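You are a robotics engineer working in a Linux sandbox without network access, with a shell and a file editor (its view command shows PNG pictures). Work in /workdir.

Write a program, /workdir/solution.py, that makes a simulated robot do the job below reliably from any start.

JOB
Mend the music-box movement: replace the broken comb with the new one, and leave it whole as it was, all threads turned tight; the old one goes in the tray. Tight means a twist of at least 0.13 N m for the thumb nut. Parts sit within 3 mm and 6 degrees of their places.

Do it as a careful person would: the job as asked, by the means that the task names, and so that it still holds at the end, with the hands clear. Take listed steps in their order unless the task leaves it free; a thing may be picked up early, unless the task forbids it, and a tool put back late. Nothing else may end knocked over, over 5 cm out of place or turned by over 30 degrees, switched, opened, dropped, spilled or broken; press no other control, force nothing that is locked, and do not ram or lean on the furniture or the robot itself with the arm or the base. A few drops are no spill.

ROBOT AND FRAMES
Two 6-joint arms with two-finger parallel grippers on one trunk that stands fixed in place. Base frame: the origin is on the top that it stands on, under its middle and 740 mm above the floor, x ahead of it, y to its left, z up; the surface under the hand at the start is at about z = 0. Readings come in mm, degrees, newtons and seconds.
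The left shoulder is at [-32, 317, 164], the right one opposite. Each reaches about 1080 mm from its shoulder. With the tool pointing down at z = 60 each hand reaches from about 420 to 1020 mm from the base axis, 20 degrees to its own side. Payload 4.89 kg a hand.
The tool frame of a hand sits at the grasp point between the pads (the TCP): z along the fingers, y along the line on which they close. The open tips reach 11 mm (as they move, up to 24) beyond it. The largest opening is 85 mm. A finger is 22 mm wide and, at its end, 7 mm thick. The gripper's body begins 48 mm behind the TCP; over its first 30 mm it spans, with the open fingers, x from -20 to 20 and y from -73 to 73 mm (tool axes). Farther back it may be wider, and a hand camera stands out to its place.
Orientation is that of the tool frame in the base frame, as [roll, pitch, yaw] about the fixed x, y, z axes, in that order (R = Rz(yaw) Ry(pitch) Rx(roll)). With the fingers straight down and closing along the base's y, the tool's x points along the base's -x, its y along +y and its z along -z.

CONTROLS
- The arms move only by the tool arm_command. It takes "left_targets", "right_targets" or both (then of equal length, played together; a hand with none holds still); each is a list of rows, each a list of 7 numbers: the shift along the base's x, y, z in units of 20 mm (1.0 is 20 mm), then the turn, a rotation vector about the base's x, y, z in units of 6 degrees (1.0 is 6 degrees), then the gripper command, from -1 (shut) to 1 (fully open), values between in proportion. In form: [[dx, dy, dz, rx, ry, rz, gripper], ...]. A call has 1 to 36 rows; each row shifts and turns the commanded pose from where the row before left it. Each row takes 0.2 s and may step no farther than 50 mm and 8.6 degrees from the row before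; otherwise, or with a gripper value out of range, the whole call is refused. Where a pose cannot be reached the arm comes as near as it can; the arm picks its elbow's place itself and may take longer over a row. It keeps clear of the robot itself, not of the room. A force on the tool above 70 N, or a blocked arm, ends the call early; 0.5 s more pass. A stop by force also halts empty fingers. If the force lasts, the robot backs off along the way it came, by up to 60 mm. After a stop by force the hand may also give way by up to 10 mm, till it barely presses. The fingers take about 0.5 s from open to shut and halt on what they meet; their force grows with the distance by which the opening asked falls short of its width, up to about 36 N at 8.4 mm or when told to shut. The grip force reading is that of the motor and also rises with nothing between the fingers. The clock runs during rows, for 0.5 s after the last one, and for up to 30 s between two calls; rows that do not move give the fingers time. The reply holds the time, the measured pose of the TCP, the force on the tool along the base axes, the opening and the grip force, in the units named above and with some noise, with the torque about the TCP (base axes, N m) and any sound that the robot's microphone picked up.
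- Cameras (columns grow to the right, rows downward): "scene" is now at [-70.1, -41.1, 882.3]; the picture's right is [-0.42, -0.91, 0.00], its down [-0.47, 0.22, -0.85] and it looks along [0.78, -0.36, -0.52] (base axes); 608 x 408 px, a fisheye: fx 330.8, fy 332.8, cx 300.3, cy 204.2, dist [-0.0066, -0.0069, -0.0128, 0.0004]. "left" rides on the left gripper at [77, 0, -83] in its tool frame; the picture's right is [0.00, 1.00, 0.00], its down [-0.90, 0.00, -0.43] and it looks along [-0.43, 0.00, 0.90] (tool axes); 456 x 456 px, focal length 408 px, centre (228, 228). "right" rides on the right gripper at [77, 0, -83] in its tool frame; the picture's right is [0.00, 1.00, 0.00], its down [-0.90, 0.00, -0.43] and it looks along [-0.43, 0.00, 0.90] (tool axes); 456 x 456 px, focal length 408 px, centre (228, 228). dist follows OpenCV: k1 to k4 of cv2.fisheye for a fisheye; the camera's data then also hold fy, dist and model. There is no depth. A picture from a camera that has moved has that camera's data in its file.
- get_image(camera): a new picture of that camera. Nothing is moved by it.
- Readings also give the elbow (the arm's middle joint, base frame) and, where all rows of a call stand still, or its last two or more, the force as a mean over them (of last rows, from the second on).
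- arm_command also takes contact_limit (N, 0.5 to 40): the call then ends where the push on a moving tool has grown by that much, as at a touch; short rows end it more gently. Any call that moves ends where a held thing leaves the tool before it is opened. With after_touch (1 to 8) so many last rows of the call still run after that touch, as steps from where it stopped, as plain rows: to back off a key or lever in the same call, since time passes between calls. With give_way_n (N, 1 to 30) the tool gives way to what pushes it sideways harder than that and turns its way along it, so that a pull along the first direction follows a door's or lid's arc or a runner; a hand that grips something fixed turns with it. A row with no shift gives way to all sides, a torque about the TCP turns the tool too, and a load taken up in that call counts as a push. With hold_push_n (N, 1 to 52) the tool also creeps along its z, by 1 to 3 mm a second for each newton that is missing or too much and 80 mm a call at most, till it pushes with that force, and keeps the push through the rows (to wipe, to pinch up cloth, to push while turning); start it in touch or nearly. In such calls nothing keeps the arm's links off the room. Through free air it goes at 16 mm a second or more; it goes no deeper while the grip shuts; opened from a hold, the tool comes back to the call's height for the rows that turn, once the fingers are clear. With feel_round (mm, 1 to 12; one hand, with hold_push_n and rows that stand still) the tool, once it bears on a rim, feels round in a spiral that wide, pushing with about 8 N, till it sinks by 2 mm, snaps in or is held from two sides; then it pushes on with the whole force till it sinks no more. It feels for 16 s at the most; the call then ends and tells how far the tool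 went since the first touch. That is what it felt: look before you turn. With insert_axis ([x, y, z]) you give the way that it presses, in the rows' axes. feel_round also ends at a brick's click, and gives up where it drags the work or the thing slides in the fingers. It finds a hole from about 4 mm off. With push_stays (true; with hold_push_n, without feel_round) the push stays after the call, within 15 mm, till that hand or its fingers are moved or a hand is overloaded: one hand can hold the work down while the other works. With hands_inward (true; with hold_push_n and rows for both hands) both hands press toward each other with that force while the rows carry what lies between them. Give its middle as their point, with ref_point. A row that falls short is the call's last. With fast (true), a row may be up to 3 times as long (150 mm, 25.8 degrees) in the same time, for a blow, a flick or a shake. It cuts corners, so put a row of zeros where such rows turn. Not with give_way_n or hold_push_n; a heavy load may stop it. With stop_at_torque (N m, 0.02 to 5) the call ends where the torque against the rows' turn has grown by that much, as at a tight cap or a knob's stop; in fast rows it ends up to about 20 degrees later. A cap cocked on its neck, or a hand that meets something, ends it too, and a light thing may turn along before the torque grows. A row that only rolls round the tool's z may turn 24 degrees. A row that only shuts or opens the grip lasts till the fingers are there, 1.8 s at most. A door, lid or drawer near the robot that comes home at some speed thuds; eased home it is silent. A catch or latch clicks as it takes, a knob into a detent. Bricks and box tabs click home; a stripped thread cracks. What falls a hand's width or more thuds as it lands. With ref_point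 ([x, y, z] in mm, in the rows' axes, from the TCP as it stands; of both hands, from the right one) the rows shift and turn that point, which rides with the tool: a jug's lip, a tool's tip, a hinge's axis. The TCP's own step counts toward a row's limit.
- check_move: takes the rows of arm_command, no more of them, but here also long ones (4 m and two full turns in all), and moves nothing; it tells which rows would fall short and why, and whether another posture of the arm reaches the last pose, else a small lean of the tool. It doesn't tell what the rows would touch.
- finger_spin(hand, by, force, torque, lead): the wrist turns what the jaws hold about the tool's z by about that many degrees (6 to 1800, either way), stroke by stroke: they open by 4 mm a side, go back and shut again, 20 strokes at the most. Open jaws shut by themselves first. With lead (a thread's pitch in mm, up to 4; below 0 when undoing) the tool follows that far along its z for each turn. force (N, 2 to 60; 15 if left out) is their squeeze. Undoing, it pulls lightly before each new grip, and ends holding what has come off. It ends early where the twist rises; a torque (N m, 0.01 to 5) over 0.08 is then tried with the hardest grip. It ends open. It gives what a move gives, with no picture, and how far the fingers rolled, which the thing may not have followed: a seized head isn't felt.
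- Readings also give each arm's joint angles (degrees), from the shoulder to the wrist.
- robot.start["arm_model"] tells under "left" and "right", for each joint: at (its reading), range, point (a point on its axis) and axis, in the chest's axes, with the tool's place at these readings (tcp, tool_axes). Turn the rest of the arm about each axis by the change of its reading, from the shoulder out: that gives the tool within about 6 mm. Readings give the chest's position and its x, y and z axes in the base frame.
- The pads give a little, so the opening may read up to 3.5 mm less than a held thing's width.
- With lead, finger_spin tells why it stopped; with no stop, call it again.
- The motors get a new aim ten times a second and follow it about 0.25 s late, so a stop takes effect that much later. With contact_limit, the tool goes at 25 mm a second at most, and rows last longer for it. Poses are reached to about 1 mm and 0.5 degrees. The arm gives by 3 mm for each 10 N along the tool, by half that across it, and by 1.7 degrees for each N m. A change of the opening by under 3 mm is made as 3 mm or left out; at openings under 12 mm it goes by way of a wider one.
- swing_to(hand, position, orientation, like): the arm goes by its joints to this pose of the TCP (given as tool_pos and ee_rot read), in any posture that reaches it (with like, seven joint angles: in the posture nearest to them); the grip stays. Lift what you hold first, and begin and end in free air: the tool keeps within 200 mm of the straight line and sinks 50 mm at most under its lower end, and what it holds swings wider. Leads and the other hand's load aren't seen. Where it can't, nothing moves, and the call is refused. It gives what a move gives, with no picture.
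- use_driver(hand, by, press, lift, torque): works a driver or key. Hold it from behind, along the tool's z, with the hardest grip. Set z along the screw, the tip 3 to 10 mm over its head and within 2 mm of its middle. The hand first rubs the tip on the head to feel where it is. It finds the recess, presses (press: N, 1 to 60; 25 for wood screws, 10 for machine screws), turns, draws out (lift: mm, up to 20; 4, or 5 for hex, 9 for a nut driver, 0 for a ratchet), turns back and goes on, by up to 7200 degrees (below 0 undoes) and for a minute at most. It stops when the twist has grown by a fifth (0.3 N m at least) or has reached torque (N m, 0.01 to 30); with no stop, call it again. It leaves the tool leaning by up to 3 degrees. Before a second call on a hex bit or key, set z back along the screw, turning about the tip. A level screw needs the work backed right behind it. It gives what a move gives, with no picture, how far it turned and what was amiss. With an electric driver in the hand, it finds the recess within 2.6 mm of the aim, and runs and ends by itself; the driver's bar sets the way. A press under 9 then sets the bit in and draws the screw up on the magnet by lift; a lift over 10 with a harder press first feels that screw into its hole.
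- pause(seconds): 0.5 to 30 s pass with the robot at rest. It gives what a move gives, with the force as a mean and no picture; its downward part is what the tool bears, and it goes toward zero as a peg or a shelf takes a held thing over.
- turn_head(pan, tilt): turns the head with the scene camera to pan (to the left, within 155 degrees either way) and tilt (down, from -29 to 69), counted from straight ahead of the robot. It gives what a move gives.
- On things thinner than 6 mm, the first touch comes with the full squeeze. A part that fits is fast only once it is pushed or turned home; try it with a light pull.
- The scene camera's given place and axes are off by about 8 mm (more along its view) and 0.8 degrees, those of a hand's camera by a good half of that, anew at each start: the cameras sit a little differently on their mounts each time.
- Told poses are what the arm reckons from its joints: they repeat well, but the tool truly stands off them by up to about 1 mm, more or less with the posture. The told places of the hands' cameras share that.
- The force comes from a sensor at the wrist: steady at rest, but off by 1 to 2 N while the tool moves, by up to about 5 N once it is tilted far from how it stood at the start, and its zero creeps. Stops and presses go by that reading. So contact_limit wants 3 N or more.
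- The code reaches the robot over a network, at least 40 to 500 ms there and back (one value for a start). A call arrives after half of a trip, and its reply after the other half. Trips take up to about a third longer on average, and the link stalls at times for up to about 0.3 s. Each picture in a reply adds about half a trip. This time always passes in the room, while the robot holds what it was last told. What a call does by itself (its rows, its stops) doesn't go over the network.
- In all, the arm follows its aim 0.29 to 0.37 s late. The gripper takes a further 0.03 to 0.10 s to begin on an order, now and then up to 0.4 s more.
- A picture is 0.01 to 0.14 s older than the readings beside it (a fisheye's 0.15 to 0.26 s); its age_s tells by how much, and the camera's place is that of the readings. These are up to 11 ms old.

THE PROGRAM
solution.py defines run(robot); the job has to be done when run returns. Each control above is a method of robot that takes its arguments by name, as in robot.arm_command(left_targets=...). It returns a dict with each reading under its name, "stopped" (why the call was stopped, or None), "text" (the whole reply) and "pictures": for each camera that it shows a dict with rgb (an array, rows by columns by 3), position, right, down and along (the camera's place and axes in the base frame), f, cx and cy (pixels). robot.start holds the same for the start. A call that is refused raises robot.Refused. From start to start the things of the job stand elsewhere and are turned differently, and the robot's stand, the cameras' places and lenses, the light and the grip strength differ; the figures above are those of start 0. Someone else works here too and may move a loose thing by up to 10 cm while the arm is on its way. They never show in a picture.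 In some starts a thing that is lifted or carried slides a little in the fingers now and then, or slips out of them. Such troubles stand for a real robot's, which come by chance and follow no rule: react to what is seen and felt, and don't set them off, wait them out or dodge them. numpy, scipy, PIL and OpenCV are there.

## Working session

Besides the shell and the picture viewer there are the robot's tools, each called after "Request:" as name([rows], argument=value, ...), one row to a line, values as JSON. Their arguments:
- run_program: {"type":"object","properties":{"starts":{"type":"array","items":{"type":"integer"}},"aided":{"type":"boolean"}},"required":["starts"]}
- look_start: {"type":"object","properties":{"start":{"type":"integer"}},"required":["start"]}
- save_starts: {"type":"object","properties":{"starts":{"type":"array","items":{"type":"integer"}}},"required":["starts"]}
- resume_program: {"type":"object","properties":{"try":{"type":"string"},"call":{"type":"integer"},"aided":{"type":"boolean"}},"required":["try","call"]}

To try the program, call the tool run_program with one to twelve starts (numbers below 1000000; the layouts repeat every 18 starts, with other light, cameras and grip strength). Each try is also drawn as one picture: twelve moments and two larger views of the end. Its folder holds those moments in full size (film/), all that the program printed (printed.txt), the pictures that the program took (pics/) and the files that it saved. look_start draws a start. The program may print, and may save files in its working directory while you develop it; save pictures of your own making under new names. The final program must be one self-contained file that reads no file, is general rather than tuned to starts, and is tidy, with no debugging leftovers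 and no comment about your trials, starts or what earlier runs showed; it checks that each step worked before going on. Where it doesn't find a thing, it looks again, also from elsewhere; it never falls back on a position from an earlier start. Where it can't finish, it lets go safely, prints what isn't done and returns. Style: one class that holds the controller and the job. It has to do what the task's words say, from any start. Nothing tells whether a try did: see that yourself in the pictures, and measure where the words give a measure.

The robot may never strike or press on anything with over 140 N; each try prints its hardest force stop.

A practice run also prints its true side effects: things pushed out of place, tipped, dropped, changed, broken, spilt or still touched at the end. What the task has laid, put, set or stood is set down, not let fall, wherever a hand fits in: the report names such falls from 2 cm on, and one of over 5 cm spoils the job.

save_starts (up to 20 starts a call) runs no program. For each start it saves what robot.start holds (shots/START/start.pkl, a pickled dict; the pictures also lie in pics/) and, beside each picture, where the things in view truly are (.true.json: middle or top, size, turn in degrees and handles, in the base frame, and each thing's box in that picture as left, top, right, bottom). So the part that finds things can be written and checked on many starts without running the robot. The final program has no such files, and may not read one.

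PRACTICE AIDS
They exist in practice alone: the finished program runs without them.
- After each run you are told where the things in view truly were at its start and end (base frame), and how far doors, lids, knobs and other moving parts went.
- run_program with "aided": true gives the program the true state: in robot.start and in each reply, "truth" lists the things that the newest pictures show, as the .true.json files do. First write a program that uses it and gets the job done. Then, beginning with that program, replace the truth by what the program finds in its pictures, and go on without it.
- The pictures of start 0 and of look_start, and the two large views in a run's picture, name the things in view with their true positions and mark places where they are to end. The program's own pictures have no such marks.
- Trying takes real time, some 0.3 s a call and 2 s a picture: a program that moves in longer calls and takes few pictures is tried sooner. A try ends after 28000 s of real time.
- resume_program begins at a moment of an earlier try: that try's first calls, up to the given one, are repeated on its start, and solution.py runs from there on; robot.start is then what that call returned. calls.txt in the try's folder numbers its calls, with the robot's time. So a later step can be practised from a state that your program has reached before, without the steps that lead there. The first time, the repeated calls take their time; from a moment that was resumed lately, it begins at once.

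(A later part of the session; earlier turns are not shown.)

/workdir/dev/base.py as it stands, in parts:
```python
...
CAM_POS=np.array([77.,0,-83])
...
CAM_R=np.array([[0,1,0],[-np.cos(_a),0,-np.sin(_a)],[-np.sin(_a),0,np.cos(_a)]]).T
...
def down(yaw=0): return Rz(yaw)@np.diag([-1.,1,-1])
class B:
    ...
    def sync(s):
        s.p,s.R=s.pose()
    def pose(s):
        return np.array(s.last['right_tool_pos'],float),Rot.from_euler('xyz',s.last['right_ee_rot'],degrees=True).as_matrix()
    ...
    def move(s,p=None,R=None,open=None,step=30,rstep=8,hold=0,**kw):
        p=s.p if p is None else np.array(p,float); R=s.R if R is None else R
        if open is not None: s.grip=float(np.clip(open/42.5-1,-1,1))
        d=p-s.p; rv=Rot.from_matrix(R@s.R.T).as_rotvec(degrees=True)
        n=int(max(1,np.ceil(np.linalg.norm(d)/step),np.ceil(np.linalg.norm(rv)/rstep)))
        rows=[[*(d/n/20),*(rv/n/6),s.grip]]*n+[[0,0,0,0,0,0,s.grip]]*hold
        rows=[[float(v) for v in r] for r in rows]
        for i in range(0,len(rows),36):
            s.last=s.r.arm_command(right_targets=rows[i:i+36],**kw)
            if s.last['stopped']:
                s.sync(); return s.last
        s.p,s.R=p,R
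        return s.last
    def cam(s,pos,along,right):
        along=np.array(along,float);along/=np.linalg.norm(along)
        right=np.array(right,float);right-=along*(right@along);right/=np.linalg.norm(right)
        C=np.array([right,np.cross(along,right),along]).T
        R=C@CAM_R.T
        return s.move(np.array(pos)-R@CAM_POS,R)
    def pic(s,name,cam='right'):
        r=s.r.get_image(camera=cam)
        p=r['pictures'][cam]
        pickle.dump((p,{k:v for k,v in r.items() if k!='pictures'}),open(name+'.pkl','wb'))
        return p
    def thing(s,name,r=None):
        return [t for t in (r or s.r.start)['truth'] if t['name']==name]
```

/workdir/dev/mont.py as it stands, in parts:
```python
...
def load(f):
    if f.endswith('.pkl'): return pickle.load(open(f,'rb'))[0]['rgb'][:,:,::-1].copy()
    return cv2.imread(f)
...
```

Request:
run_program(starts=[0,1,3,4,7,8,11,13,16], aided=true)

```text
start 0: the program ran to its end; ended at 76 s after 47 calls; force stops 0; side effects: none; picture: runs/006_start0/film.png
truly, at the start (base frame, mm): music box movement middle [632.0, -435.0, 31.0], turned 23.0 degrees; new comb middle [424.0, -417.0, 16.0], turned -2.0 degrees; clamp bar middle [624.0, -468.0, 48.0], turned 23.0 degrees; dust cover middle [632.0, -435.0, 61.0], turned 23.0 degrees; thumb nut middle [599.0, -478.0, 61.0], turned 23.0 degrees; thumb nut middle [649.0, -458.0, 61.0], turned 23.0 degrees; broken comb middle [620.0, -457.0, 40.0], turned 23.0 degrees; scrap top [925.0, -325.0, 4.0], turned 0.0 degrees; thread stand leaflet middle [380.0, -134.0, 133.0], turned -180.0 degrees; lower mast middle [298.0, 65.0, 62.0], turned -180.0 degrees; comb rest middle [424.0, -419.0, 6.0], turned -2.0 degrees; peg block middle [270.0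, 65.0, 11.0], turned -180.0 degrees; blue thread cone middle [265.0, 170.0, 50.0], turned -180.0 degrees; thread stand base middle [450.0, 150.0, 34.0], turned 180.0 degrees; red thread cone middle [150.0, 80.0, 50.0], turned 180.0 degrees; cone cup middle [635.0, 49.0, 6.0], turned 180.0 degrees
truly, at the end (base frame, mm): music box movement middle [632.0, -435.0, 31.0], turned 23.0 degrees; new comb middle [424.0, -417.0, 16.0], turned -2.0 degrees; clamp bar middle [624.0, -468.0, 48.0], turned 23.0 degrees; dust cover middle [632.0, -435.0, 61.0], turned 23.0 degrees; broken comb middle [620.0, -457.0, 40.0], turned 23.0 degrees; scrap top [925.0, -325.0, 4.0], turned 0.0 degrees; thread stand leaflet middle [380.0, -134.0, 133.0], turned -180.0 degrees; lower mast middle [298.0, 65.0, 62.0], turned -180.0 degrees; peg block middle [270.0, 65.0, 11.0], turned -180.0 degrees; blue thread cone middle [265.0, 170.0, 50.0], turned -180.0 degrees; thread stand base middle [450.0, 150.0, 34.0], turned 180.0 degrees; red thread cone middle [150.0, 80.0, 50.0], turned 180.0 degrees; cone cup middle [635.0, 49.0, 6.0], turned 180.0 degrees; yellow thread cone middle [160.0, 180.0, 50.0], turned -180.0 degrees; cone cup middle [630.0, 137.0, 6.0], turned 180.0 degrees
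 t 59.8 pos [263.9, -424.0, 113.8] rot [179.7, 0.2, 168.8] F [-0.1, 0.0, -0.2] T [0.02, -0.01, 0.04] open 85.2 gf 0.1 stop None
touch t 74.1 pos [263.7, -423.9, 112.8] rot [179.7, 0.2, 168.8] F [0.0, 0.3, 0.6] T [-0.04, -0.02, 0.06] open 30.4 gf 0.0 stop None

start 1: the program ran to its end; ended at 61 s after 47 calls; force stops 0; side effects: none; picture: runs/006_start1/film.png
truly, at the start (base frame, mm): music box movement middle [583.0, -421.0, 31.0], turned -48.0 degrees; new comb middle [389.0, -414.0, 16.0], turned -34.0 degrees; clamp bar middle [549.0, -425.0, 48.0], turned -48.0 degrees; dust cover middle [583.0, -421.0, 61.0], turned -48.0 degrees; thumb nut middle [531.0, -405.0, 61.0], turned -48.0 degrees; thumb nut middle [567.0, -445.0, 61.0], turned -48.0 degrees; broken comb middle [558.0, -417.0, 40.0], turned -48.0 degrees; scrap top [825.0, -325.0, 4.0], turned 0.0 degrees; music box leaflet middle [716.0, -124.0, 133.0], turned 0.0 degrees; cone holder middle [644.0, 54.0, 20.0], turned 180.0 degrees; cone cup middle [535.0, 49.0, 6.0], turned 180.0 degrees; cone holder middle [632.0, 127.0, 20.0], turned 180.0 degrees; cone cup middle [530.0, 137.0, 6.0], turned 180.0 degrees; comb rest middle [389.0, -415.0, 6.0], turned -34.0 degrees; thread stand leaflet middle [280.0, -134.0, 133.0], turned 180.0 degrees; cone holder middle [620.0, 200.0, 20.0], turned 180.0 degrees
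truly, at the end (base frame, mm): music box movement middle [583.0, -421.0, 31.0], turned -48.0 degrees; new comb middle [389.0, -414.0, 16.0], turned -34.0 degrees; dust cover middle [583.0, -421.0, 61.0], turned -48.0 degrees; broken comb middle [558.0, -417.0, 40.0], turned -48.0 degrees; scrap top [825.0, -325.0, 4.0], turned 0.0 degrees; comb rest middle [389.0, -415.0, 6.0], turned -34.0 degrees; thread stand leaflet middle [282.0, -132.0, 133.0], turned 180.0 degrees; music box leaflet middle [716.0, -124.0, 133.0], turned 0.0 degrees; cone holder middle [644.0, 54.0, 20.0], turned 180.0 degrees; cone cup middle [535.0, 49.0, 6.0], turned 180.0 degrees; cone holder middle [632.0, 127.0, 20.0], turned 180.0 degrees; cone cup middle [530.0, 137.0, 6.0], turned 180.0 degrees; cone holder middle [620.0, 200.0, 20.0], turned 180.0 degrees; thread guide middle [739.0, 143.0, 11.0], turned -155.0 degrees; cone cup middle [525.0, 225.0, 6.0], turned 180.0 degrees; thread stand base middle [350.0, 150.0, 34.0], turned 180.0 degrees
 t 47.2 pos [259.7, -413.9, 169.7] rot [-179.9, 0.0, 65.7] F [-0.4, 1.3, 0.1] T [-0.19, -0.06, 0.02] open 85.1 gf 0.0 stop None
touch t 59.7 pos [259.7, -413.9, 125.9] rot [-179.9, 0.0, 66.2] F [0.0, 0.3, -0.2] T [-0.06, 0.02, 0.02] open 30.4 gf 0.0 stop None

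start 3: the program ran to its end; ended at 67 s after 47 calls; force stops 1, the hardest at 128 N; side effects: none; picture: runs/006_start3/film.png
truly, at the start (base frame, mm): music box movement middle [738.0, -333.0, 31.0], turned -3.0 degrees; new comb middle [515.0, -376.0, 16.0], turned 12.0 degrees; clamp bar middle [716.0, -360.0, 48.0], turned -3.0 degrees; dust cover middle [738.0, -333.0, 61.0], turned -3.0 degrees; thumb nut middle [690.0, -359.0, 61.0], turned -3.0 degrees; thumb nut middle [743.0, -361.0, 61.0], turned -3.0 degrees; broken comb middle [717.0, -348.0, 40.0], turned -3.0 degrees; scrap top [975.0, -325.0, 4.0], turned 0.0 degrees; thread stand leaflet middle [430.0, -134.0, 133.0], turned -180.0 degrees; lower mast middle [348.0, 65.0, 62.0], turned -180.0 degrees; peg block middle [320.0, 65.0, 11.0], turned -180.0 degrees; blue thread cone middle [315.0, 170.0, 50.0], turned -180.0 degrees; red thread cone middle [200.0, 80.0, 50.0], turned 180.0 degrees; thread stand base middle [500.0, 150.0, 34.0], turned 180.0 degrees; yellow thread cone middle [210.0, 180.0, 50.0], turned -180.0 degrees; comb rest middle [515.0, -377.0, 6.0], turned 12.0 degrees
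truly, at the end (base frame, mm): music box movement middle [738.0, -333.0, 31.0], turned -3.0 degrees; new comb middle [515.0, -376.0, 16.0], turned 12.0 degrees; dust cover middle [738.0, -333.0, 61.0], turned -3.0 degrees; broken comb middle [717.0, -348.0, 40.0], turned -3.0 degrees; scrap top [975.0, -325.0, 4.0], turned 0.0 degrees; thread stand leaflet middle [430.0, -134.0, 133.0], turned -180.0 degrees; lower mast middle [348.0, 65.0, 62.0], turned -180.0 degrees; peg block middle [320.0, 65.0, 11.0], turned -180.0 degrees; blue thread cone middle [315.0, 170.0, 50.0], turned -180.0 degrees; red thread cone middle [200.0, 80.0, 50.0], turned 180.0 degrees; thread stand base middle [500.0, 150.0, 34.0], turned 180.0 degrees; yellow thread cone middle [210.0, 180.0, 50.0], turned -180.0 degrees
 t 52.7 pos [299.0, -470.5, 60.1] rot [179.8, 0.2, -179.9] F [0.3, 0.5, 0.7] T [-0.06, 0.04, 0.01] open 85.3 gf 0.1 stop None
touch t 65.0 pos [298.8, -470.9, 34.0] rot [179.9, 0.3, -179.9] F [-0.2, 0.2, -0.1] T [-0.03, -0.03, 0.01] open 30.4 gf 0.0 stop None

start 4: the program ran to its end; ended at 62 s after 47 calls; force stops 0; side effects: none; picture: runs/006_start4/film.png
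truly, at the start (base frame, mm): music box movement middle [678.0, -366.0, 31.0], turned 15.0 degrees; new comb middle [440.0, -286.0, 16.0], turned -34.0 degrees; clamp bar middle [666.0, -398.0, 48.0], turned 15.0 degrees; dust cover middle [678.0, -366.0, 61.0], turned 15.0 degrees; thumb nut middle [692.0, -391.0, 61.0], turned 15.0 degrees; broken comb middle [663.0, -387.0, 40.0], turned 15.0 degrees; scrap top [925.0, -275.0, 4.0], turned 0.0 degrees; thread stand leaflet middle [380.0, -84.0, 133.0], turned 180.0 degrees; lower mast middle [298.0, 115.0, 62.0], turned 180.0 degrees; peg block middle [270.0, 115.0, 11.0], turned 180.0 degrees; thread stand base middle [450.0, 200.0, 34.0], turned 180.0 degrees; red thread cone middle [150.0, 130.0, 50.0], turned 180.0 degrees; blue thread cone middle [265.0, 220.0, 50.0], turned 180.0 degrees; cone cup middle [635.0, 99.0, 6.0], turned 180.0 degrees; yellow thread cone middle [160.0, 230.0, 50.0], turned 180.0 degrees; cone cup middle [630.0, 187.0, 6.0], turned 180.0 degrees
truly, at the end (base frame, mm): music box movement middle [678.0, -366.0, 31.0], turned 15.0 degrees; new comb middle [440.0, -286.0, 16.0], turned -34.0 degrees; dust cover middle [678.0, -366.0, 61.0], turned 15.0 degrees; broken comb middle [663.0, -387.0, 40.0], turned 15.0 degrees; scrap top [925.0, -275.0, 4.0], turned 0.0 degrees; thread stand leaflet middle [380.0, -84.0, 133.0], turned 180.0 degrees; comb rest middle [439.0, -287.0, 6.0], turned -34.0 degrees; lower mast middle [298.0, 115.0, 62.0], turned 180.0 degrees; peg block middle [270.0, 115.0, 11.0], turned 180.0 degrees; thread stand base middle [450.0, 200.0, 34.0], turned 180.0 degrees; red thread cone middle [150.0, 130.0, 50.0], turned 180.0 degrees; blue thread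 cone middle [265.0, 220.0, 50.0], turned 180.0 degrees; tail boom middle [-23.0, -195.0, 25.0], turned 0.0 degrees; shaft block middle [-20.0, -128.0, 15.0], turned 0.0 degrees; cone cup middle [635.0, 99.0, 6.0], turned 180.0 degrees; yellow thread cone middle [160.0, 230.0, 50.0], turned 180.0 degrees
 t 48.7 pos [258.2, -339.6, 118.5] rot [-180.0, 0.3, 155.9] F [0.3, 0.4, 0.1] T [-0.05, 0.05, 0.01] open 85.0 gf 0.0 stop None
touch t 59.9 pos [258.4, -339.7, 117.5] rot [-180.0, 0.4, 155.9] F [0.9, 0.4, 0.4] T [-0.04, 0.13, 0.02] open 30.4 gf 0.1 stop None

start 7: the program ran to its end; ended at 64 s after 47 calls; force stops 0; side effects: none; picture: runs/006_start7/film.png
truly, at the start (base frame, mm): music box movement middle [666.0, -368.0, 31.0], turned -15.0 degrees; new comb middle [435.0, -379.0, 16.0], turned 31.0 degrees; clamp bar middle [639.0, -389.0, 48.0], turned -15.0 degrees; dust cover middle [666.0, -368.0, 61.0], turned -15.0 degrees; thumb nut middle [613.0, -382.0, 61.0], turned -15.0 degrees; thumb nut middle [665.0, -396.0, 61.0], turned -15.0 degrees; broken comb middle [642.0, -378.0, 40.0], turned -15.0 degrees; scrap top [875.0, -325.0, 4.0], turned 0.0 degrees; thread stand leaflet middle [330.0, -134.0, 133.0], turned -180.0 degrees; cone cup middle [585.0, 49.0, 6.0], turned 180.0 degrees; lower mast middle [248.0, 65.0, 62.0], turned -180.0 degrees; comb rest middle [435.0, -380.0, 6.0], turned 31.0 degrees; music box leaflet middle [770.0, -109.0, 133.0], turned 0.0 degrees; thread stand base middle [400.0, 150.0, 34.0], turned 180.0 degrees; cone holder middle [694.0, 54.0, 20.0], turned -180.0 degrees; cone cup middle [580.0, 137.0, 6.0], turned 180.0 degrees
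truly, at the end (base frame, mm): music box movement middle [666.0, -368.0, 31.0], turned -15.0 degrees; new comb middle [435.0, -379.0, 16.0], turned 31.0 degrees; dust cover middle [666.0, -368.0, 61.0], turned -15.0 degrees; broken comb middle [642.0, -378.0, 40.0], turned -15.0 degrees; scrap top [875.0, -325.0, 4.0], turned 0.0 degrees; comb rest middle [435.0, -380.0, 6.0], turned 31.0 degrees; thread stand leaflet middle [330.0, -134.0, 133.0], turned -180.0 degrees; cone cup middle [585.0, 49.0, 6.0], turned 180.0 degrees; lower mast middle [248.0, 65.0, 62.0], turned -180.0 degrees; music box leaflet middle [770.0, -109.0, 133.0], turned 0.0 degrees; thread stand base middle [400.0, 150.0, 34.0], turned 180.0 degrees; cone holder middle [694.0, 54.0, 20.0], turned -180.0 degrees; cone cup middle [580.0, 137.0, 6.0], turned 180.0 degrees; peg block middle [220.0, 65.0, 11.0], turned -180.0 degrees; cone holder middle [682.0, 127.0, 20.0], turned -180.0 degrees; shaft block middle [-70.0, -178.0, 15.0], turned 0.0 degrees
 t 50.1 pos [276.0, -390.0, 107.3] rot [179.7, 0.0, 147.3] F [0.6, 0.3, 0.3] T [-0.02, 0.07, 0.01] open 85.1 gf 0.1 stop None
touch t 62.0 pos [276.0, -390.0, 107.3] rot [179.7, 0.0, 147.3] F [0.4, 0.5, 0.1] T [-0.05, 0.03, 0.01] open 30.4 gf 0.2 stop None

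start 8: the program ran to its end; ended at 61 s after 47 calls; force stops 0; side effects: none; picture: runs/006_start8/film.png
truly, at the start (base frame, mm): music box movement middle [597.0, -414.0, 31.0], turned -3.0 degrees; new comb middle [368.0, -328.0, 16.0], turned 5.0 degrees; clamp bar middle [576.0, -441.0, 48.0], turned -3.0 degrees; dust cover middle [597.0, -414.0, 61.0], turned -3.0 degrees; thumb nut middle [549.0, -440.0, 61.0], turned -3.0 degrees; thumb nut middle [602.0, -442.0, 61.0], turned -3.0 degrees; broken comb middle [576.0, -429.0, 40.0], turned -3.0 degrees; scrap top [875.0, -325.0, 4.0], turned 0.0 degrees; thread stand leaflet middle [330.0, -134.0, 133.0], turned -180.0 degrees; cone cup middle [585.0, 49.0, 6.0], turned 180.0 degrees; lower mast middle [248.0, 65.0, 62.0], turned -180.0 degrees; thread stand base middle [400.0, 150.0, 34.0], turned 180.0 degrees; cone cup middle [580.0, 137.0, 6.0], turned 180.0 degrees; cone holder middle [694.0, 54.0, 20.0], turned -180.0 degrees; music box leaflet middle [765.0, -136.0, 133.0], turned 0.0 degrees; cone holder middle [682.0, 127.0, 20.0], turned -180.0 degrees
truly, at the end (base frame, mm): music box movement middle [597.0, -414.0, 31.0], turned -3.0 degrees; new comb middle [368.0, -328.0, 16.0], turned 5.0 degrees; clamp bar middle [576.0, -441.0, 48.0], turned -3.0 degrees; dust cover middle [597.0, -414.0, 61.0], turned -3.0 degrees; broken comb middle [576.0, -429.0, 40.0], turned -3.0 degrees; scrap top [875.0, -325.0, 4.0], turned 0.0 degrees; thread stand leaflet middle [330.0, -134.0, 133.0], turned -180.0 degrees; cone cup middle [585.0, 49.0, 6.0], turned 180.0 degrees; lower mast middle [248.0, 65.0, 62.0], turned -180.0 degrees; thread stand base middle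 [400.0, 150.0, 34.0], turned 180.0 degrees; cone cup middle [580.0, 137.0, 6.0], turned 180.0 degrees; cone holder middle [694.0, 54.0, 20.0], turned -180.0 degrees; music box leaflet middle [765.0, -136.0, 133.0], turned 0.0 degrees; cone holder middle [682.0, 127.0, 20.0], turned -180.0 degrees; peg block middle [220.0, 65.0, 11.0], turned -180.0 degrees; cone cup middle [575.0, 225.0, 6.0], turned 180.0 degrees
 t 46.1 pos [211.7, -361.5, 247.6] rot [179.9, 0.3, 39.2] F [0.0, 0.3, 0.1] T [-0.04, -0.01, 0.0] open 85.2 gf 0.1 stop None
touch t 58.9 pos [211.6, -361.2, 240.3] rot [179.9, 0.3, 39.2] F [-0.4, -0.1, 0.5] T [0.04, -0.05, 0.01] open 30.4 gf 0.0 stop None

start 11: the program ran to its end; ended at 55 s after 47 calls; force stops 0; side effects: none; picture: runs/006_start11/film.png
truly, at the start (base frame, mm): music box movement middle [653.0, -448.0, 31.0], turned -20.0 degrees; new comb middle [384.0, -452.0, 16.0], turned -22.0 degrees; clamp bar middle [625.0, -468.0, 48.0], turned -20.0 degrees; dust cover middle [653.0, -448.0, 61.0], turned -20.0 degrees; thumb nut middle [599.0, -458.0, 61.0], turned -20.0 degrees; thumb nut middle [650.0, -477.0, 61.0], turned -20.0 degrees; broken comb middle [629.0, -457.0, 40.0], turned -20.0 degrees; scrap top [875.0, -325.0, 4.0], turned 0.0 degrees; cone cup middle [585.0, 49.0, 6.0], turned 180.0 degrees; comb rest middle [384.0, -453.0, 6.0], turned -22.0 degrees; music box leaflet middle [765.0, -136.0, 133.0], turned 0.0 degrees; cone holder middle [694.0, 54.0, 20.0], turned -180.0 degrees; thread stand leaflet middle [330.0, -134.0, 133.0], turned -180.0 degrees; cone cup middle [580.0, 137.0, 6.0], turned 180.0 degrees; cone holder middle [682.0, 127.0, 20.0], turned -180.0 degrees; thread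 stand base middle [400.0, 150.0, 34.0], turned 180.0 degrees
truly, at the end (base frame, mm): music box movement middle [653.0, -448.0, 31.0], turned -20.0 degrees; new comb middle [384.0, -452.0, 16.0], turned -22.0 degrees; dust cover middle [653.0, -448.0, 61.0], turned -20.0 degrees; broken comb middle [629.0, -457.0, 40.0], turned -20.0 degrees; scrap top [875.0, -325.0, 4.0], turned 0.0 degrees; comb rest middle [384.0, -453.0, 6.0], turned -22.0 degrees; cone cup middle [585.0, 49.0, 6.0], turned 180.0 degrees; music box leaflet middle [765.0, -136.0, 133.0], turned 0.0 degrees; cone holder middle [694.0, 54.0, 20.0], turned -180.0 degrees; thread stand leaflet middle [330.0, -134.0, 133.0], turned -180.0 degrees; cone cup middle [580.0, 137.0, 6.0], turned 180.0 degrees; cone holder middle [682.0, 127.0, 20.0], turned -180.0 degrees; thread stand base middle [400.0, 150.0, 34.0], turned 180.0 degrees; cone holder middle [670.0, 200.0, 20.0], turned -180.0 degrees; cone cup middle [575.0, 225.0, 6.0], turned 180.0 degrees; thread guide middle [789.0, 144.0, 11.0], turned -155.0 degrees
 t 41.1 pos [262.2, -451.4, 69.2] rot [-180.0, 0.1, 67.2] F [-0.5, 0.5, 0.4] T [-0.07, -0.07, 0.01] open 85.1 gf 0.0 stop None
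touch t 53.6 pos [262.0, -451.3, 67.8] rot [-180.0, 0.1, 67.2] F [-0.4, 0.3, 0.0] T [-0.07, -0.07, 0.01] open 30.4 gf 0.2 stop None

start 13: the program ran to its end; ended at 61 s after 47 calls; force stops 0; side effects: none; picture: runs/006_start13/film.png
truly, at the start (base frame, mm): music box movement middle [678.0, -387.0, 31.0], turned 9.0 degrees; new comb middle [506.0, -293.0, 16.0], turned -37.0 degrees; clamp bar middle [662.0, -418.0, 48.0], turned 9.0 degrees; dust cover middle [678.0, -387.0, 61.0], turned 9.0 degrees; thumb nut middle [636.0, -422.0, 61.0], turned 9.0 degrees; thumb nut middle [689.0, -414.0, 61.0], turned 9.0 degrees; broken comb middle [661.0, -407.0, 40.0], turned 9.0 degrees; scrap top [925.0, -275.0, 4.0], turned 0.0 degrees; thread stand leaflet middle [380.0, -84.0, 133.0], turned -180.0 degrees; cone cup middle [635.0, 99.0, 6.0], turned 180.0 degrees; music box leaflet middle [820.0, -87.0, 133.0], turned 0.0 degrees; cone holder middle [744.0, 104.0, 20.0], turned -180.0 degrees; cone cup middle [630.0, 187.0, 6.0], turned 180.0 degrees; thread stand base middle [450.0, 200.0, 34.0], turned 180.0 degrees; lower mast middle [298.0, 115.0, 62.0], turned -180.0 degrees; cone holder middle [732.0, 177.0, 20.0], turned -180.0 degrees
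truly, at the end (base frame, mm): music box movement middle [678.0, -387.0, 31.0], turned 9.0 degrees; new comb middle [506.0, -293.0, 16.0], turned -37.0 degrees; dust cover middle [678.0, -387.0, 61.0], turned 9.0 degrees; broken comb middle [661.0, -407.0, 40.0], turned 9.0 degrees; scrap top [925.0, -275.0, 4.0], turned 0.0 degrees; thread stand leaflet middle [380.0, -84.0, 133.0], turned -180.0 degrees; comb rest middle [505.0, -294.0, 6.0], turned -37.0 degrees; cone cup middle [635.0, 99.0, 6.0], turned 180.0 degrees; music box leaflet middle [820.0, -87.0, 133.0], turned 0.0 degrees; cone holder middle [744.0, 104.0, 20.0], turned -180.0 degrees; cone cup middle [630.0, 187.0, 6.0], turned 180.0 degrees; thread stand base middle [450.0, 200.0, 34.0], turned 180.0 degrees; lower mast middle [298.0, 115.0, 62.0], turned -180.0 degrees; cone holder middle [732.0, 177.0, 20.0], turned -180.0 degrees; tail boom middle [-23.0, -195.0, 25.0], turned 0.0 degrees; shaft block middle [-20.0, -128.0, 15.0], turned 0.0 degrees
 t 48.5 pos [269.0, -375.7, 117.8] rot [180.0, 0.1, 160.3] F [-0.3, 0.0, 0.1] T [0.01, -0.02, 0.0] open 85.1 gf 0.0 stop None
touch t 59.7 pos [269.1, -375.8, 116.9] rot [180.0, 0.1, 160.3] F [-0.2, 0.0, 0.2] T [0.02, -0.02, 0.0] open 30.4 gf 0.1 stop None

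start 16: the program ran to its end; ended at 51 s after 47 calls; force stops 0; side effects: none; picture: runs/006_start16/film.png
truly, at the start (base frame, mm): music box movement middle [645.0, -386.0, 31.0], turned 41.0 degrees; new comb middle [416.0, -383.0, 16.0], turned 40.0 degrees; clamp bar middle [649.0, -420.0, 48.0], turned 41.0 degrees; dust cover middle [645.0, -386.0, 61.0], turned 41.0 degrees; thumb nut middle [628.0, -438.0, 61.0], turned 41.0 degrees; thumb nut middle [669.0, -402.0, 61.0], turned 41.0 degrees; broken comb middle [641.0, -411.0, 40.0], turned 41.0 degrees; scrap top [925.0, -275.0, 4.0], turned 0.0 degrees; thread stand leaflet middle [380.0, -84.0, 133.0], turned -180.0 degrees; lower mast middle [298.0, 115.0, 62.0], turned -180.0 degrees; peg block middle [270.0, 115.0, 11.0], turned -180.0 degrees; blue thread cone middle [265.0, 220.0, 50.0], turned -180.0 degrees; thread stand base middle [450.0, 200.0, 34.0], turned 180.0 degrees; red thread cone middle [150.0, 130.0, 50.0], turned 180.0 degrees; comb rest middle [417.0, -384.0, 6.0], turned 40.0 degrees; cone cup middle [635.0, 99.0, 6.0], turned 180.0 degrees
truly, at the end (base frame, mm): music box movement middle [645.0, -386.0, 31.0], turned 41.0 degrees; new comb middle [416.0, -383.0, 16.0], turned 40.0 degrees; clamp bar middle [649.0, -420.0, 48.0], turned 41.0 degrees; dust cover middle [645.0, -386.0, 61.0], turned 41.0 degrees; broken comb middle [641.0, -411.0, 40.0], turned 41.0 degrees; scrap top [925.0, -275.0, 4.0], turned 0.0 degrees; thread stand leaflet middle [380.0, -84.0, 133.0], turned -180.0 degrees; lower mast middle [298.0, 115.0, 62.0], turned -180.0 degrees; peg block middle [270.0, 115.0, 11.0], turned -180.0 degrees; blue thread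 cone middle [265.0, 220.0, 50.0], turned -180.0 degrees; thread stand base middle [450.0, 200.0, 34.0], turned 180.0 degrees; red thread cone middle [150.0, 130.0, 50.0], turned 180.0 degrees; cone cup middle [635.0, 99.0, 6.0], turned 180.0 degrees
 t 38.0 pos [269.7, -388.7, 98.6] rot [-175.3, -2.0, -23.8] F [-0.2, -0.5, 0.8] T [0.08, 0.02, -0.01] open 85.0 gf 0.1 stop None
touch t 49.0 pos [269.6, -388.6, 97.5] rot [-175.4, -2.0, -23.8] F [-0.3, -0.5, 0.6] T [0.07, -0.01, 0.01] open 30.4 gf 0.1 stop None
```

```bash
cd /workdir; python3 - <<'E'
import pickle,numpy as np
names=['sv0','sv1','sv2','top330','knob150']+[f'c{a}_{z}' for a in (-90,0,90,180) for z in (120,50)]+['ctop','f85']
for s in (3,1):
  for n in names:
    p,r=pickle.load(open(f'runs/006_start{s}/{n}.pkl','rb'))
    print(s,n,r['clock'],r['right_tool_pos'],r['right_ee_rot'],r['right_joint angles'])
E
grep -v 'arm_command$\|get_image$' runs/006_start3/calls.txt | head; python3 -c "
import pickle
print(pickle.load(open('/workdir/runs/006_start3/sv0.pkl','rb'))[1]['text'][-300:])"
```

```text
takenTraceback (most recent call last):
  File "<stdin>", line 6, in <module>
KeyError: 'clock'
```

View /workdir/runs/006_start3/film.png

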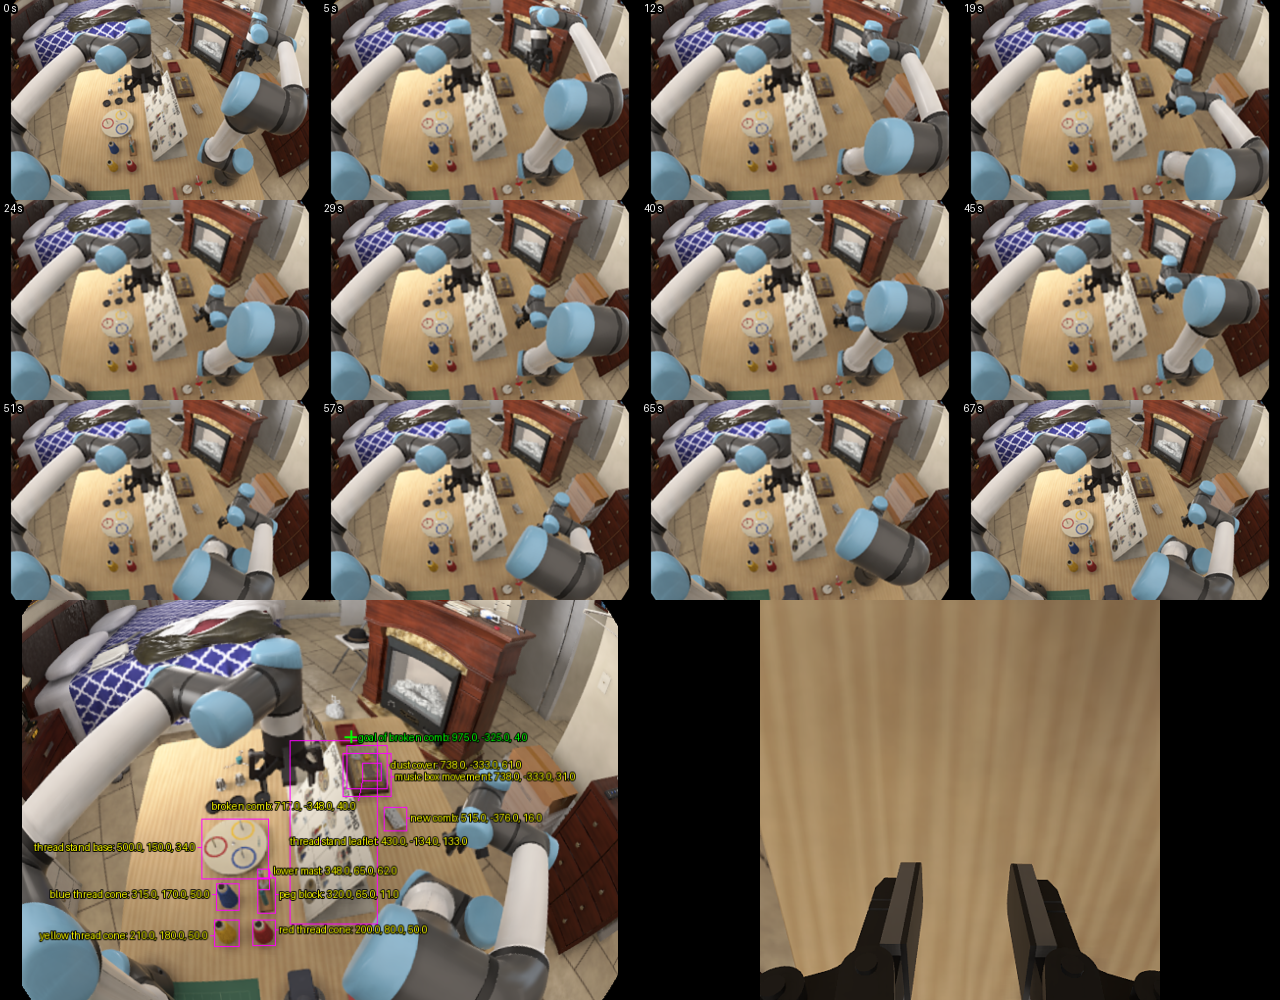

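```bash
cd /workdir; python3 - <<'E'
import pickle,numpy as np,sys
sys.path.insert(0,'dev'); from base import *
names=['sv0','sv1','sv2','top330','knob150']+[f'c{a}_{z}' for a in (-90,0,90,180) for z in (120,50)]+['ctop','f85']
for s in (3,1,8):
  for n in names:
    p,r=pickle.load(open(f'runs/006_start{s}/{n}.pkl','rb'))
    R=np.array([p['right'],p['down'],p['along']]).T@CAM_R.T
    print(s,n,np.round(p['position']-R@CAM_POS),np.round(Rot.from_matrix(R@down().T).as_euler('xyz',degrees=True)),end=' | ')
  print()
E
cut -d' ' -f1,2,4 runs/006_start3/calls.txt | tr '\n' ';' | sed 's/arm_command/A/g;s/get_image/I/g'
```

```text
3 sv0 [ 454. -401.  392.] [-0. 26. -0.] | 3 sv1 [ 654. -402.  391.] [-0. 26. -0.] | 3 sv2 [ 713. -402.  391.] [-0. 25. -0.] | 3 top330 [ 631. -336.  220.] [-0. 26. -3.] | 3 knob150 [ 598. -334.  148.] [ 0. -0. -3.] | 3 c-90_120 [ 375. -377.  118.] [ -0.  -0. -78.] | 3 c-90_50 [ 375. -377.   48.] [ -0.  -0. -78.] | 3 c0_120 [ 375. -377.  118.] [-0. -0. 12.] | 3 c0_50 [ 374. -377.   48.] [-0. -0. 12.] | 3 c90_120 [ 374. -377.  117.] [ -0.  -0. 102.] | 3 c90_50 [ 375. -378.   48.] [ -0.  -0. 102.] | 3 c180_120 [ 375. -377.   65.] [ -0.  -0. 159.] | 3 c180_50 [ 375. -377.   11.] [  0.  -0. 159.] | 3 ctop [ 547. -371.   62.] [-0. 26. 12.] | 3 f85 [ 299. -472.   60.] [ 0. -0.  0.] | 
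1 sv0 [ 455. -400.  392.] [-0. 25. -0.] | 1 sv1 [ 656. -400.  391.] [-0. 25. -0.] | 1 sv2 [ 715. -400.  391.] [-0. 25. -0.] | 1 top330 [ 468. -446.  220.] [ -0.  25. -48.] | 1 knob150 [ 445. -421.  148.] [ -0.  -0. -48.] | 1 c-90_120 [ 263. -414.  128.] [ -0.   0. -95.] | 1 c-90_50 [ 263. -414.  128.] [ -0.   0. -95.] | 1 c0_120 [ 262. -414.  197.] [ 0. -0. -5.] | 1 c0_50 [ 262. -414.  128.] [ 0. -0. -5.] | 1 c90_120 [ 262. -414.  142.] [ 0. -0. 13.] | 1 c90_50 [ 262. -414.  138.] [ 0. -0. 13.] | 1 c180_120 [ 262. -414.  138.] [ 0. -0. 13.] | 1 c180_50 [ 262. -414.  138.] [ 0. -0. 13.] | 1 ctop [ 291. -432.  149.] [ -25.    4. -115.] | 1 f85 [ 261. -414.  169.] [  -0.    0. -114.] | 
8 sv0 [ 452. -401.  391.] [ 0. 26.  0.] | 8 sv1 [ 653. -401.  391.] [ 0. 26.  0.] | 8 sv2 [ 712. -401.  391.] [-0. 26.  0.] | 8 top330 [ 488. -417.  221.] [-0. 26. -3.] | 8 knob150 [ 454. -415.  149.] [-0. -0. -3.] | 8 c-90_120 [ 226. -329.  148.] [-0. -0.  1.] | 8 c-90_50 [ 226. -329.  148.] [-0. -0.  1.] | 8 c0_120 [ 226. -329.  178.] [-0. -0. 40.] | 8 c0_50 [ 226. -329.  178.] [-0. -0. 40.] | 8 c90_120 [ 226. -329.  178.] [-0. -0. 40.] | 8 c90_50 [ 226. -329.  178.] [-0. -0. 40.] | 8 c180_120 [ 226. -329.  178.] [-0. -0. 40.] | 8 c180_50 [ 226. -329.  178.] [-0. -0. 40.] | 8 ctop [ 259. -326.  189.] [ -15.  -21. -137.] | 8 f85 [ 210. -362.  248.] [   0.   -0. -141.] | 
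1 1.0 A;2 3.2 A;3 4.9 A;4 5.0 I;5 7.4 A;6 7.5 I;7 9.1 A;8 9.2 I;9 12.1 A;10 14.6 A;11 14.7 I;12 16.4 A;13 16.6 I;14 19.1 A;15 22.4 A;16 22.5 I;17 24.0 A;18 24.2 I;19 27.5 A;20 27.6 I;21 29.2 A;22 29.3 I;23 32.6 A;24 32.8 I;25 34.3 A;26 34.5 I;27 36.6 A;28 37.8 A;29 38.0 I;30 39.6 A;31 39.7 I;32 42.2 A;33 45.5 A;34 47.1 A;35 47.3 I;36 49.0 A;37 51.5 A;38 52.7 A;39 54.5 A;40 54.7 I;41 56.8 A;42 57.0 I;43 59.3 A;44 59.4 I;45 60.6 A;46 65.0 A;47 66.7 A;
```

```bash
cd /workdir; python3 - <<'E'
s=open('dev/base.py').read()
s=s.replace("""        s.p,s.R=p,R
        return s.last
""","""        s.p,s.R=p,R
        q,Q=s.pose()
        if np.linalg.norm(q-p)>4 or np.degrees(Rot.from_matrix(Q@R.T).magnitude())>2.5:
            print('SHORT',p,q); s.txt(); s.sync()
        return s.last
    def txt(s):
        print('   ',[l for l in s.last['text'].split('\\n') if not l.startswith(('left','right_','chest','head','clock'))])
    def err(s,p,R):
        q,Q=s.pose()
        return np.array(p)-q,Rot.from_matrix(R@Q.T).as_rotvec(degrees=True)
    def check(s,p,R):
        row=[*((np.array(p)-s.p)/20),*(Rot.from_matrix(R@s.R.T).as_rotvec(degrees=True)/6),s.grip]
        return s.r.check_move(right_targets=[[float(v) for v in row]])
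""")
s=s.replace("pickle.dump((p,{k:v for k,v in r.items() if k!='pictures'}),","pickle.dump((p,{**{k:v for k,v in s.last.items() if k!='pictures'},'truth':r.get('truth')}),")
open('dev/base.py','w').write(s)
E
cat > dev/ex5.py <<'E'
def run(robot):
    b=B(robot)
    b.move([560,-430,300])
    for p,R in (([900,-400,60],down()),([975,-325,30],down()),([1025,-225,30],down()),([1025,-225,30],Rot.from_euler('y',-20,degrees=True).as_matrix()@down()),([300,-470,30],down()),([270,-470,30],down()),([270,-470,30],down(90)),([320,-470,30],down(180))):
        r=b.check(p,R); print(p,{k:v for k,v in r.items() if k not in('pictures','text')}, r['text'][:400])
    rng=np.random.default_rng(0)
    for k in range(6):
        p=np.array([600,-400,200])+rng.uniform(-1,1,3)*[150,60,30]; R=down(rng.uniform(-30,120))
        b.move(p,R); out=[]
        for i in range(5):
            e,r=b.err(p,R); out.append(f'{np.round(e,1)}{np.round(r,2)}')
            if i==0 and k%2: b.move(hold=3); continue
            b.move(b.p+e,Rot.from_rotvec(r,degrees=True).as_matrix()@b.R,hold=1)
        print(*out)
        out=[]
        for i in range(4):
            p=p+[0,0,-5]; b.move(b.p+[0,0,-5],step=1,contact_limit=3)
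            e,r=b.err(p,R); out.append(f'{np.round(e,1)}{np.round(r,2)}')
        print('   dn',*out)
E
cat dev/base.py dev/ex5.py > solution.py
```

```text
(no output)
```

Request:
run_program(starts=[0])

```text
start 0: the program ran to its end; ended at 117 s after 69 calls; force stops 0; side effects: none; picture: runs/007_start0/film.png
truly, at the start (base frame, mm): music box movement middle [632.0, -435.0, 31.0], turned 23.0 degrees; new comb middle [424.0, -417.0, 16.0], turned -2.0 degrees; clamp bar middle [624.0, -468.0, 48.0], turned 23.0 degrees; dust cover middle [632.0, -435.0, 61.0], turned 23.0 degrees; thumb nut middle [599.0, -478.0, 61.0], turned 23.0 degrees; thumb nut middle [649.0, -458.0, 61.0], turned 23.0 degrees; broken comb middle [620.0, -457.0, 40.0], turned 23.0 degrees; scrap top [925.0, -325.0, 4.0], turned 0.0 degrees; thread stand leaflet middle [380.0, -134.0, 133.0], turned -180.0 degrees; lower mast middle [298.0, 65.0, 62.0], turned -180.0 degrees; comb rest middle [424.0, -419.0, 6.0], turned -2.0 degrees; peg block middle [270.0, 65.0, 11.0], turned -180.0 degrees; blue thread cone middle [265.0, 170.0, 50.0], turned -180.0 degrees; thread stand base middle [450.0, 150.0, 34.0], turned 180.0 degrees; red thread cone middle [150.0, 80.0, 50.0], turned 180.0 degrees; cone cup middle [635.0, 49.0, 6.0], turned 180.0 degrees
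truly, at the end (base frame, mm): music box movement middle [632.0, -435.0, 31.0], turned 23.0 degrees; new comb middle [424.0, -417.0, 16.0], turned -2.0 degrees; clamp bar middle [624.0, -468.0, 48.0], turned 23.0 degrees; dust cover middle [632.0, -435.0, 61.0], turned 23.0 degrees; broken comb middle [620.0, -457.0, 40.0], turned 23.0 degrees; scrap top [925.0, -325.0, 4.0], turned 0.0 degrees; comb rest middle [424.0, -419.0, 6.0], turned -2.0 degrees; thread stand leaflet middle [380.0, -134.0, 133.0], turned -180.0 degrees; lower mast middle [298.0, 65.0, 62.0], turned -180.0 degrees; peg block middle [270.0, 65.0, 11.0], turned -180.0 degrees; blue thread cone middle [265.0, 170.0, 50.0], turned -180.0 degrees; thread stand base middle [450.0, 150.0, 34.0], turned 180.0 degrees; red thread cone middle [150.0, 80.0, 50.0], turned 180.0 degrees; cone cup middle [635.0, 49.0, 6.0], turned 180.0 degrees; yellow thread cone middle [160.0, 180.0, 50.0], turned -180.0 degrees; cone cup middle [630.0, 137.0, 6.0], turned 180.0 degrees
body; short by 24.0 mm and 5.0 degrees; no clear posture reaches the last pose from here; it does with the tool turned by [-15.0, 0.0, 0.0] degrees about the base axes)
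[320, -470, 30] {'stopped': None, 'right hand would fall short': 'row 1 (row 1: joint 6 at its end (1 is at the shoulder); short by 75.0 mm and 37.0 degrees; another posture of the arm reaches the last pose)'} right hand would fall short: row 1 (row 1: joint 6 at its end (1 is at the shoulder); short by 75.0 mm and 37.0 degrees; another posture of the arm reaches the last pose)
[-0.3 -0.3 -0. ][0.05 0.09 0.08] [-0.1 -0.2 -0.3][-0.04  0.13  0.08] [0.2 0.9 0.8][-0.04  0.13  0.08] [ 0.8 -0.4 -0.3][-0.27 -0.31  0.08] [-0.1 -0.1 -0.3][ 0.27 -0.14 -0.32]
   dn [ 0.1 -0.4  0.3][-0.18  0.09  0.18] [-0.2 -0.2 -0. ][-0.18  0.09  0.18] [-0.2 -0.1  0.1][-0.18  0.09  0.18] [-0.3 -0.3  0.2][-0.18  0.09  0.18]
[ 0.5 -0.2  0.1][-0.2   0.04  0.12] [ 0.6 -0.1  0.2][-0.2   0.04  0.22] [ 0.6  0.  -0.9][ 0.26 -0.25 -0.27] [-0.5  0.4  0.1][-0.29  0.06  0.22] [-0.5  0.2  0.1][ 0.26 -0.25 -0.27]
   dn [0.8 0.1 0.2][-0.01  0.51  0.22] [0.6 0.  0.5][-0.01  0.51  0.22] [ 0.9 -0.2  0.4][-0.02  0.41  0.22] [0.7 0.1 0.4][-0.01  0.51  0.22]
[ 0.8  1.2 -0.2][0.05 0.09 0.01] [ 0.2 -0.4 -0.3][ 0.14  0.04 -0.09] [ 0.2 -0.4 -0.3][ 0.05  0.09 -0.09] [-0.3  0.5 -0.1][-0.41 -0.11  0.31] [ 0.4  0.2 -0.3][ 0.05  0.09 -0.09]
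   dn [-0.3 -0.7 -0.1][ 0.05  0.09 -0.09] [-0.7 -0.5 -0.1][ 0.05  0.09 -0.09] [-0.9 -0.6  0.3][ 0.05  0.09 -0.09] [-0.7 -0.4  0.3][ 0.05  0.09 -0.09]
[ 0.5  1.3 -1.4][-0.2   0.01  0.15] [ 0.8  1.4 -1.4][-0.2   0.01  0.15] [-0.2 -0.5 -0.4][-0.2   0.01  0.15] [0.9 0.4 0.7][ 0.21  0.09 -0.25] [-0.9  0.2 -0.4][ 0.21  0.09 -0.25]
   dn [ 0.  -0.2 -0. ][-0.03 -0.4   0.25] [ 0.2 -0.1 -0. ][-0.03 -0.4   0.25] [-0.2 -0.2  0.3][ 0.08 -0.31  0.25] [ 0.1 -0.2  0.2][-0.03 -0.4   0.25]
[ 1.   0.8 -2.4][ 0.11 -0.17  0.  ] [-0.5  0.1  0.7][-0.42  0.09  0.1 ] [ 0.4 -0.2 -0.5][-0.03 -0.14  0.1 ] [-0.3  0.3  0.5][ 0.11  0.19 -0.3 ] [ 0.3 -0.  -0.4][0.11 0.19 0.2 ]
   dn [-0.   0.2  0.1][-0.06 -0.28 -0.3 ] [-0.   0.3  0.2][-0.06 -0.28 -0.3 ] [-0.   0.2  0.5][-0.06 -0.28 -0.3 ] [0.1 0.3 0.6][-0.06 -0.28 -0.3 ]
[ 0.7  1.2 -0.9][0.04 0.09 0.08] [ 0.3  1.3 -0.9][ 0.09 -0.04  0.18] [-0.1  0.  -1. ][ 0.09 -0.04  0.18] [ 0.2  0.5 -0.1][-0.33  0.25 -0.32] [ 0.6 -0.2  0.9][-0.1  -0.5   0.18]
   dn [-0.8 -0.7 -0.5][ 0.13  0.05 -0.32] [-1.  -0.2 -0.5][ 0.13  0.05 -0.32] [-0.8 -0.3 -0.4][ 0.13  0.05 -0.32] [-0.8 -0.3 -0.2][ 0.13  0.05 -0.32]
```

```bash
cd /workdir; head -12 runs/007_start0/printed.txt | cut -c1-600
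```

```text
[900, -400, 60] {'stopped': None, 'every row is in reach': ''} every row is in reach
[975, -325, 30] {'stopped': None, 'every row is in reach': ''} every row is in reach
[1025, -225, 30] {'stopped': None, 'right hand would fall short': 'row 1 (row 1: joint 3 at its end (1 is at the shoulder); short by 80.0 mm and 0.0 degrees; no clear posture reaches the last pose from here)'} right hand would fall short: row 1 (row 1: joint 3 at its end (1 is at the shoulder); short by 80.0 mm and 0.0 degrees; no clear posture reaches the last pose from here)
[1025, -225, 30] {'stopped': None, 'every row is in reach': ''} every row is in reach
[300, -470, 30] {'stopped': None, 'every row is in reach': ''} every row is in reach
[270, -470, 30] {'stopped': None, 'right hand would fall short': "row 1 (row 1: the arm would meet the robot's body; short by 25.0 mm and 0.0 degrees; no clear posture reaches the last pose from here; it does with the tool turned by [-15.0, 0.0, 0.0] degrees about the base axes)"} right hand would fall short: row 1 (row 1: the arm would meet the robot's body; short by 25.0 mm and 0.0 degrees; no clear posture reaches the last pose from here; it does with the tool turned by [-15.0, 0.0, 0.0] degrees about the base axes)
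[270, -470, 30] {'stopped': None, 'right hand would fall short': "row 1 (row 1: the arm would meet the robot's body; short by 24.0 mm and 5.0 degrees; no clear posture reaches the last pose from here; it does with the tool turned by [-15.0, 0.0, 0.0] degrees about the base axes)"} right hand would fall short: row 1 (row 1: the arm would meet the robot's body; short by 24.0 mm and 5.0 degrees; no clear posture reaches the last pose from here; it does with the tool turned by [-15.0, 0.0, 0.0] degrees about the base axes)
[320, -470, 30] {'stopped': None, 'right hand would fall short': 'row 1 (row 1: joint 6 at its end (1 is at the shoulder); short by 75.0 mm and 37.0 degrees; another posture of the arm reaches the last pose)'} right hand would fall short: row 1 (row 1: joint 6 at its end (1 is at the shoulder); short by 75.0 mm and 37.0 degrees; another posture of the arm reaches the last pose)
[-0.3 -0.3 -0. ][0.05 0.09 0.08] [-0.1 -0.2 -0.3][-0.04  0.13  0.08] [0.2 0.9 0.8][-0.04  0.13  0.08] [ 0.8 -0.4 -0.3][-0.27 -0.31  0.08] [-0.1 -0.1 -0.3][ 0.27 -0.14 -0.32]
   dn [ 0.1 -0.4  0.3][-0.18  0.09  0.18] [-0.2 -0.2 -0. ][-0.18  0.09  0.18] [-0.2 -0.1  0.1][-0.18  0.09  0.18] [-0.3 -0.3  0.2][-0.18  0.09  0.18]
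[ 0.5 -0.2  0.1][-0.2   0.04  0.12] [ 0.6 -0.1  0.2][-0.2   0.04  0.22] [ 0.6  0.  -0.9][ 0.26 -0.25 -0.27] [-0.5  0.4  0.1][-0.29  0.06  0.22] [-0.5  0.2  0.1][ 0.26 -0.25 -0.27]
   dn [0.8 0.1 0.2][-0.01  0.51  0.22] [0.6 0.  0.5][-0.01  0.51  0.22] [ 0.9 -0.2  0.4][-0.02  0.41  0.22] [0.7 0.1 0.4][-0.01  0.51  0.22]
```

```bash
cd /workdir; cat > dev/ex6.py <<'E'
def run(robot):
    b=B(robot)
    p0=np.array([560.,-430,200]); R0=down(70)
    b.move(p0,R0,hold=3)
    L=[]
    def rec(tag):
        q,Q=b.pose()
        L.append((tag,b.p-p0,q-p0,Rot.from_matrix(b.R@R0.T).as_rotvec(degrees=True),Rot.from_matrix(Q@R0.T).as_rotvec(degrees=True),b.last['right_joint angles']))
    rec('0')
    for ax in (0,1):
        for d in [.2]*7+[-.2]*10+[.5,.5,-.5,-.5,1,-1]:
            b.move(b.p+np.eye(3)[ax]*d); rec(f't{ax}')
    for ax in (2,0):
        for d in [.1]*6+[-.1]*8+[.3,-.3,.6,-.6]:
            b.move(R=Rot.from_rotvec(np.eye(3)[ax]*d,degrees=True).as_matrix()@b.R); rec(f'r{ax}')
    for k in range(4):
        b.move(b.p+[0,0,10]); rec('up'); b.move(b.p-[0,0,10],step=2); rec('dn')
    for k in range(3):
        b.move(b.p+[3,3,0]); rec('out'); b.move(b.p-[3,3,0]); rec('in')
    for k in range(3):
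        b.last=robot.pause(seconds=1); rec('pause')
    pickle.dump(L,open('L.pkl','wb'))
E
cat dev/base.py dev/ex6.py > solution.py
```

```text
(no output)
```

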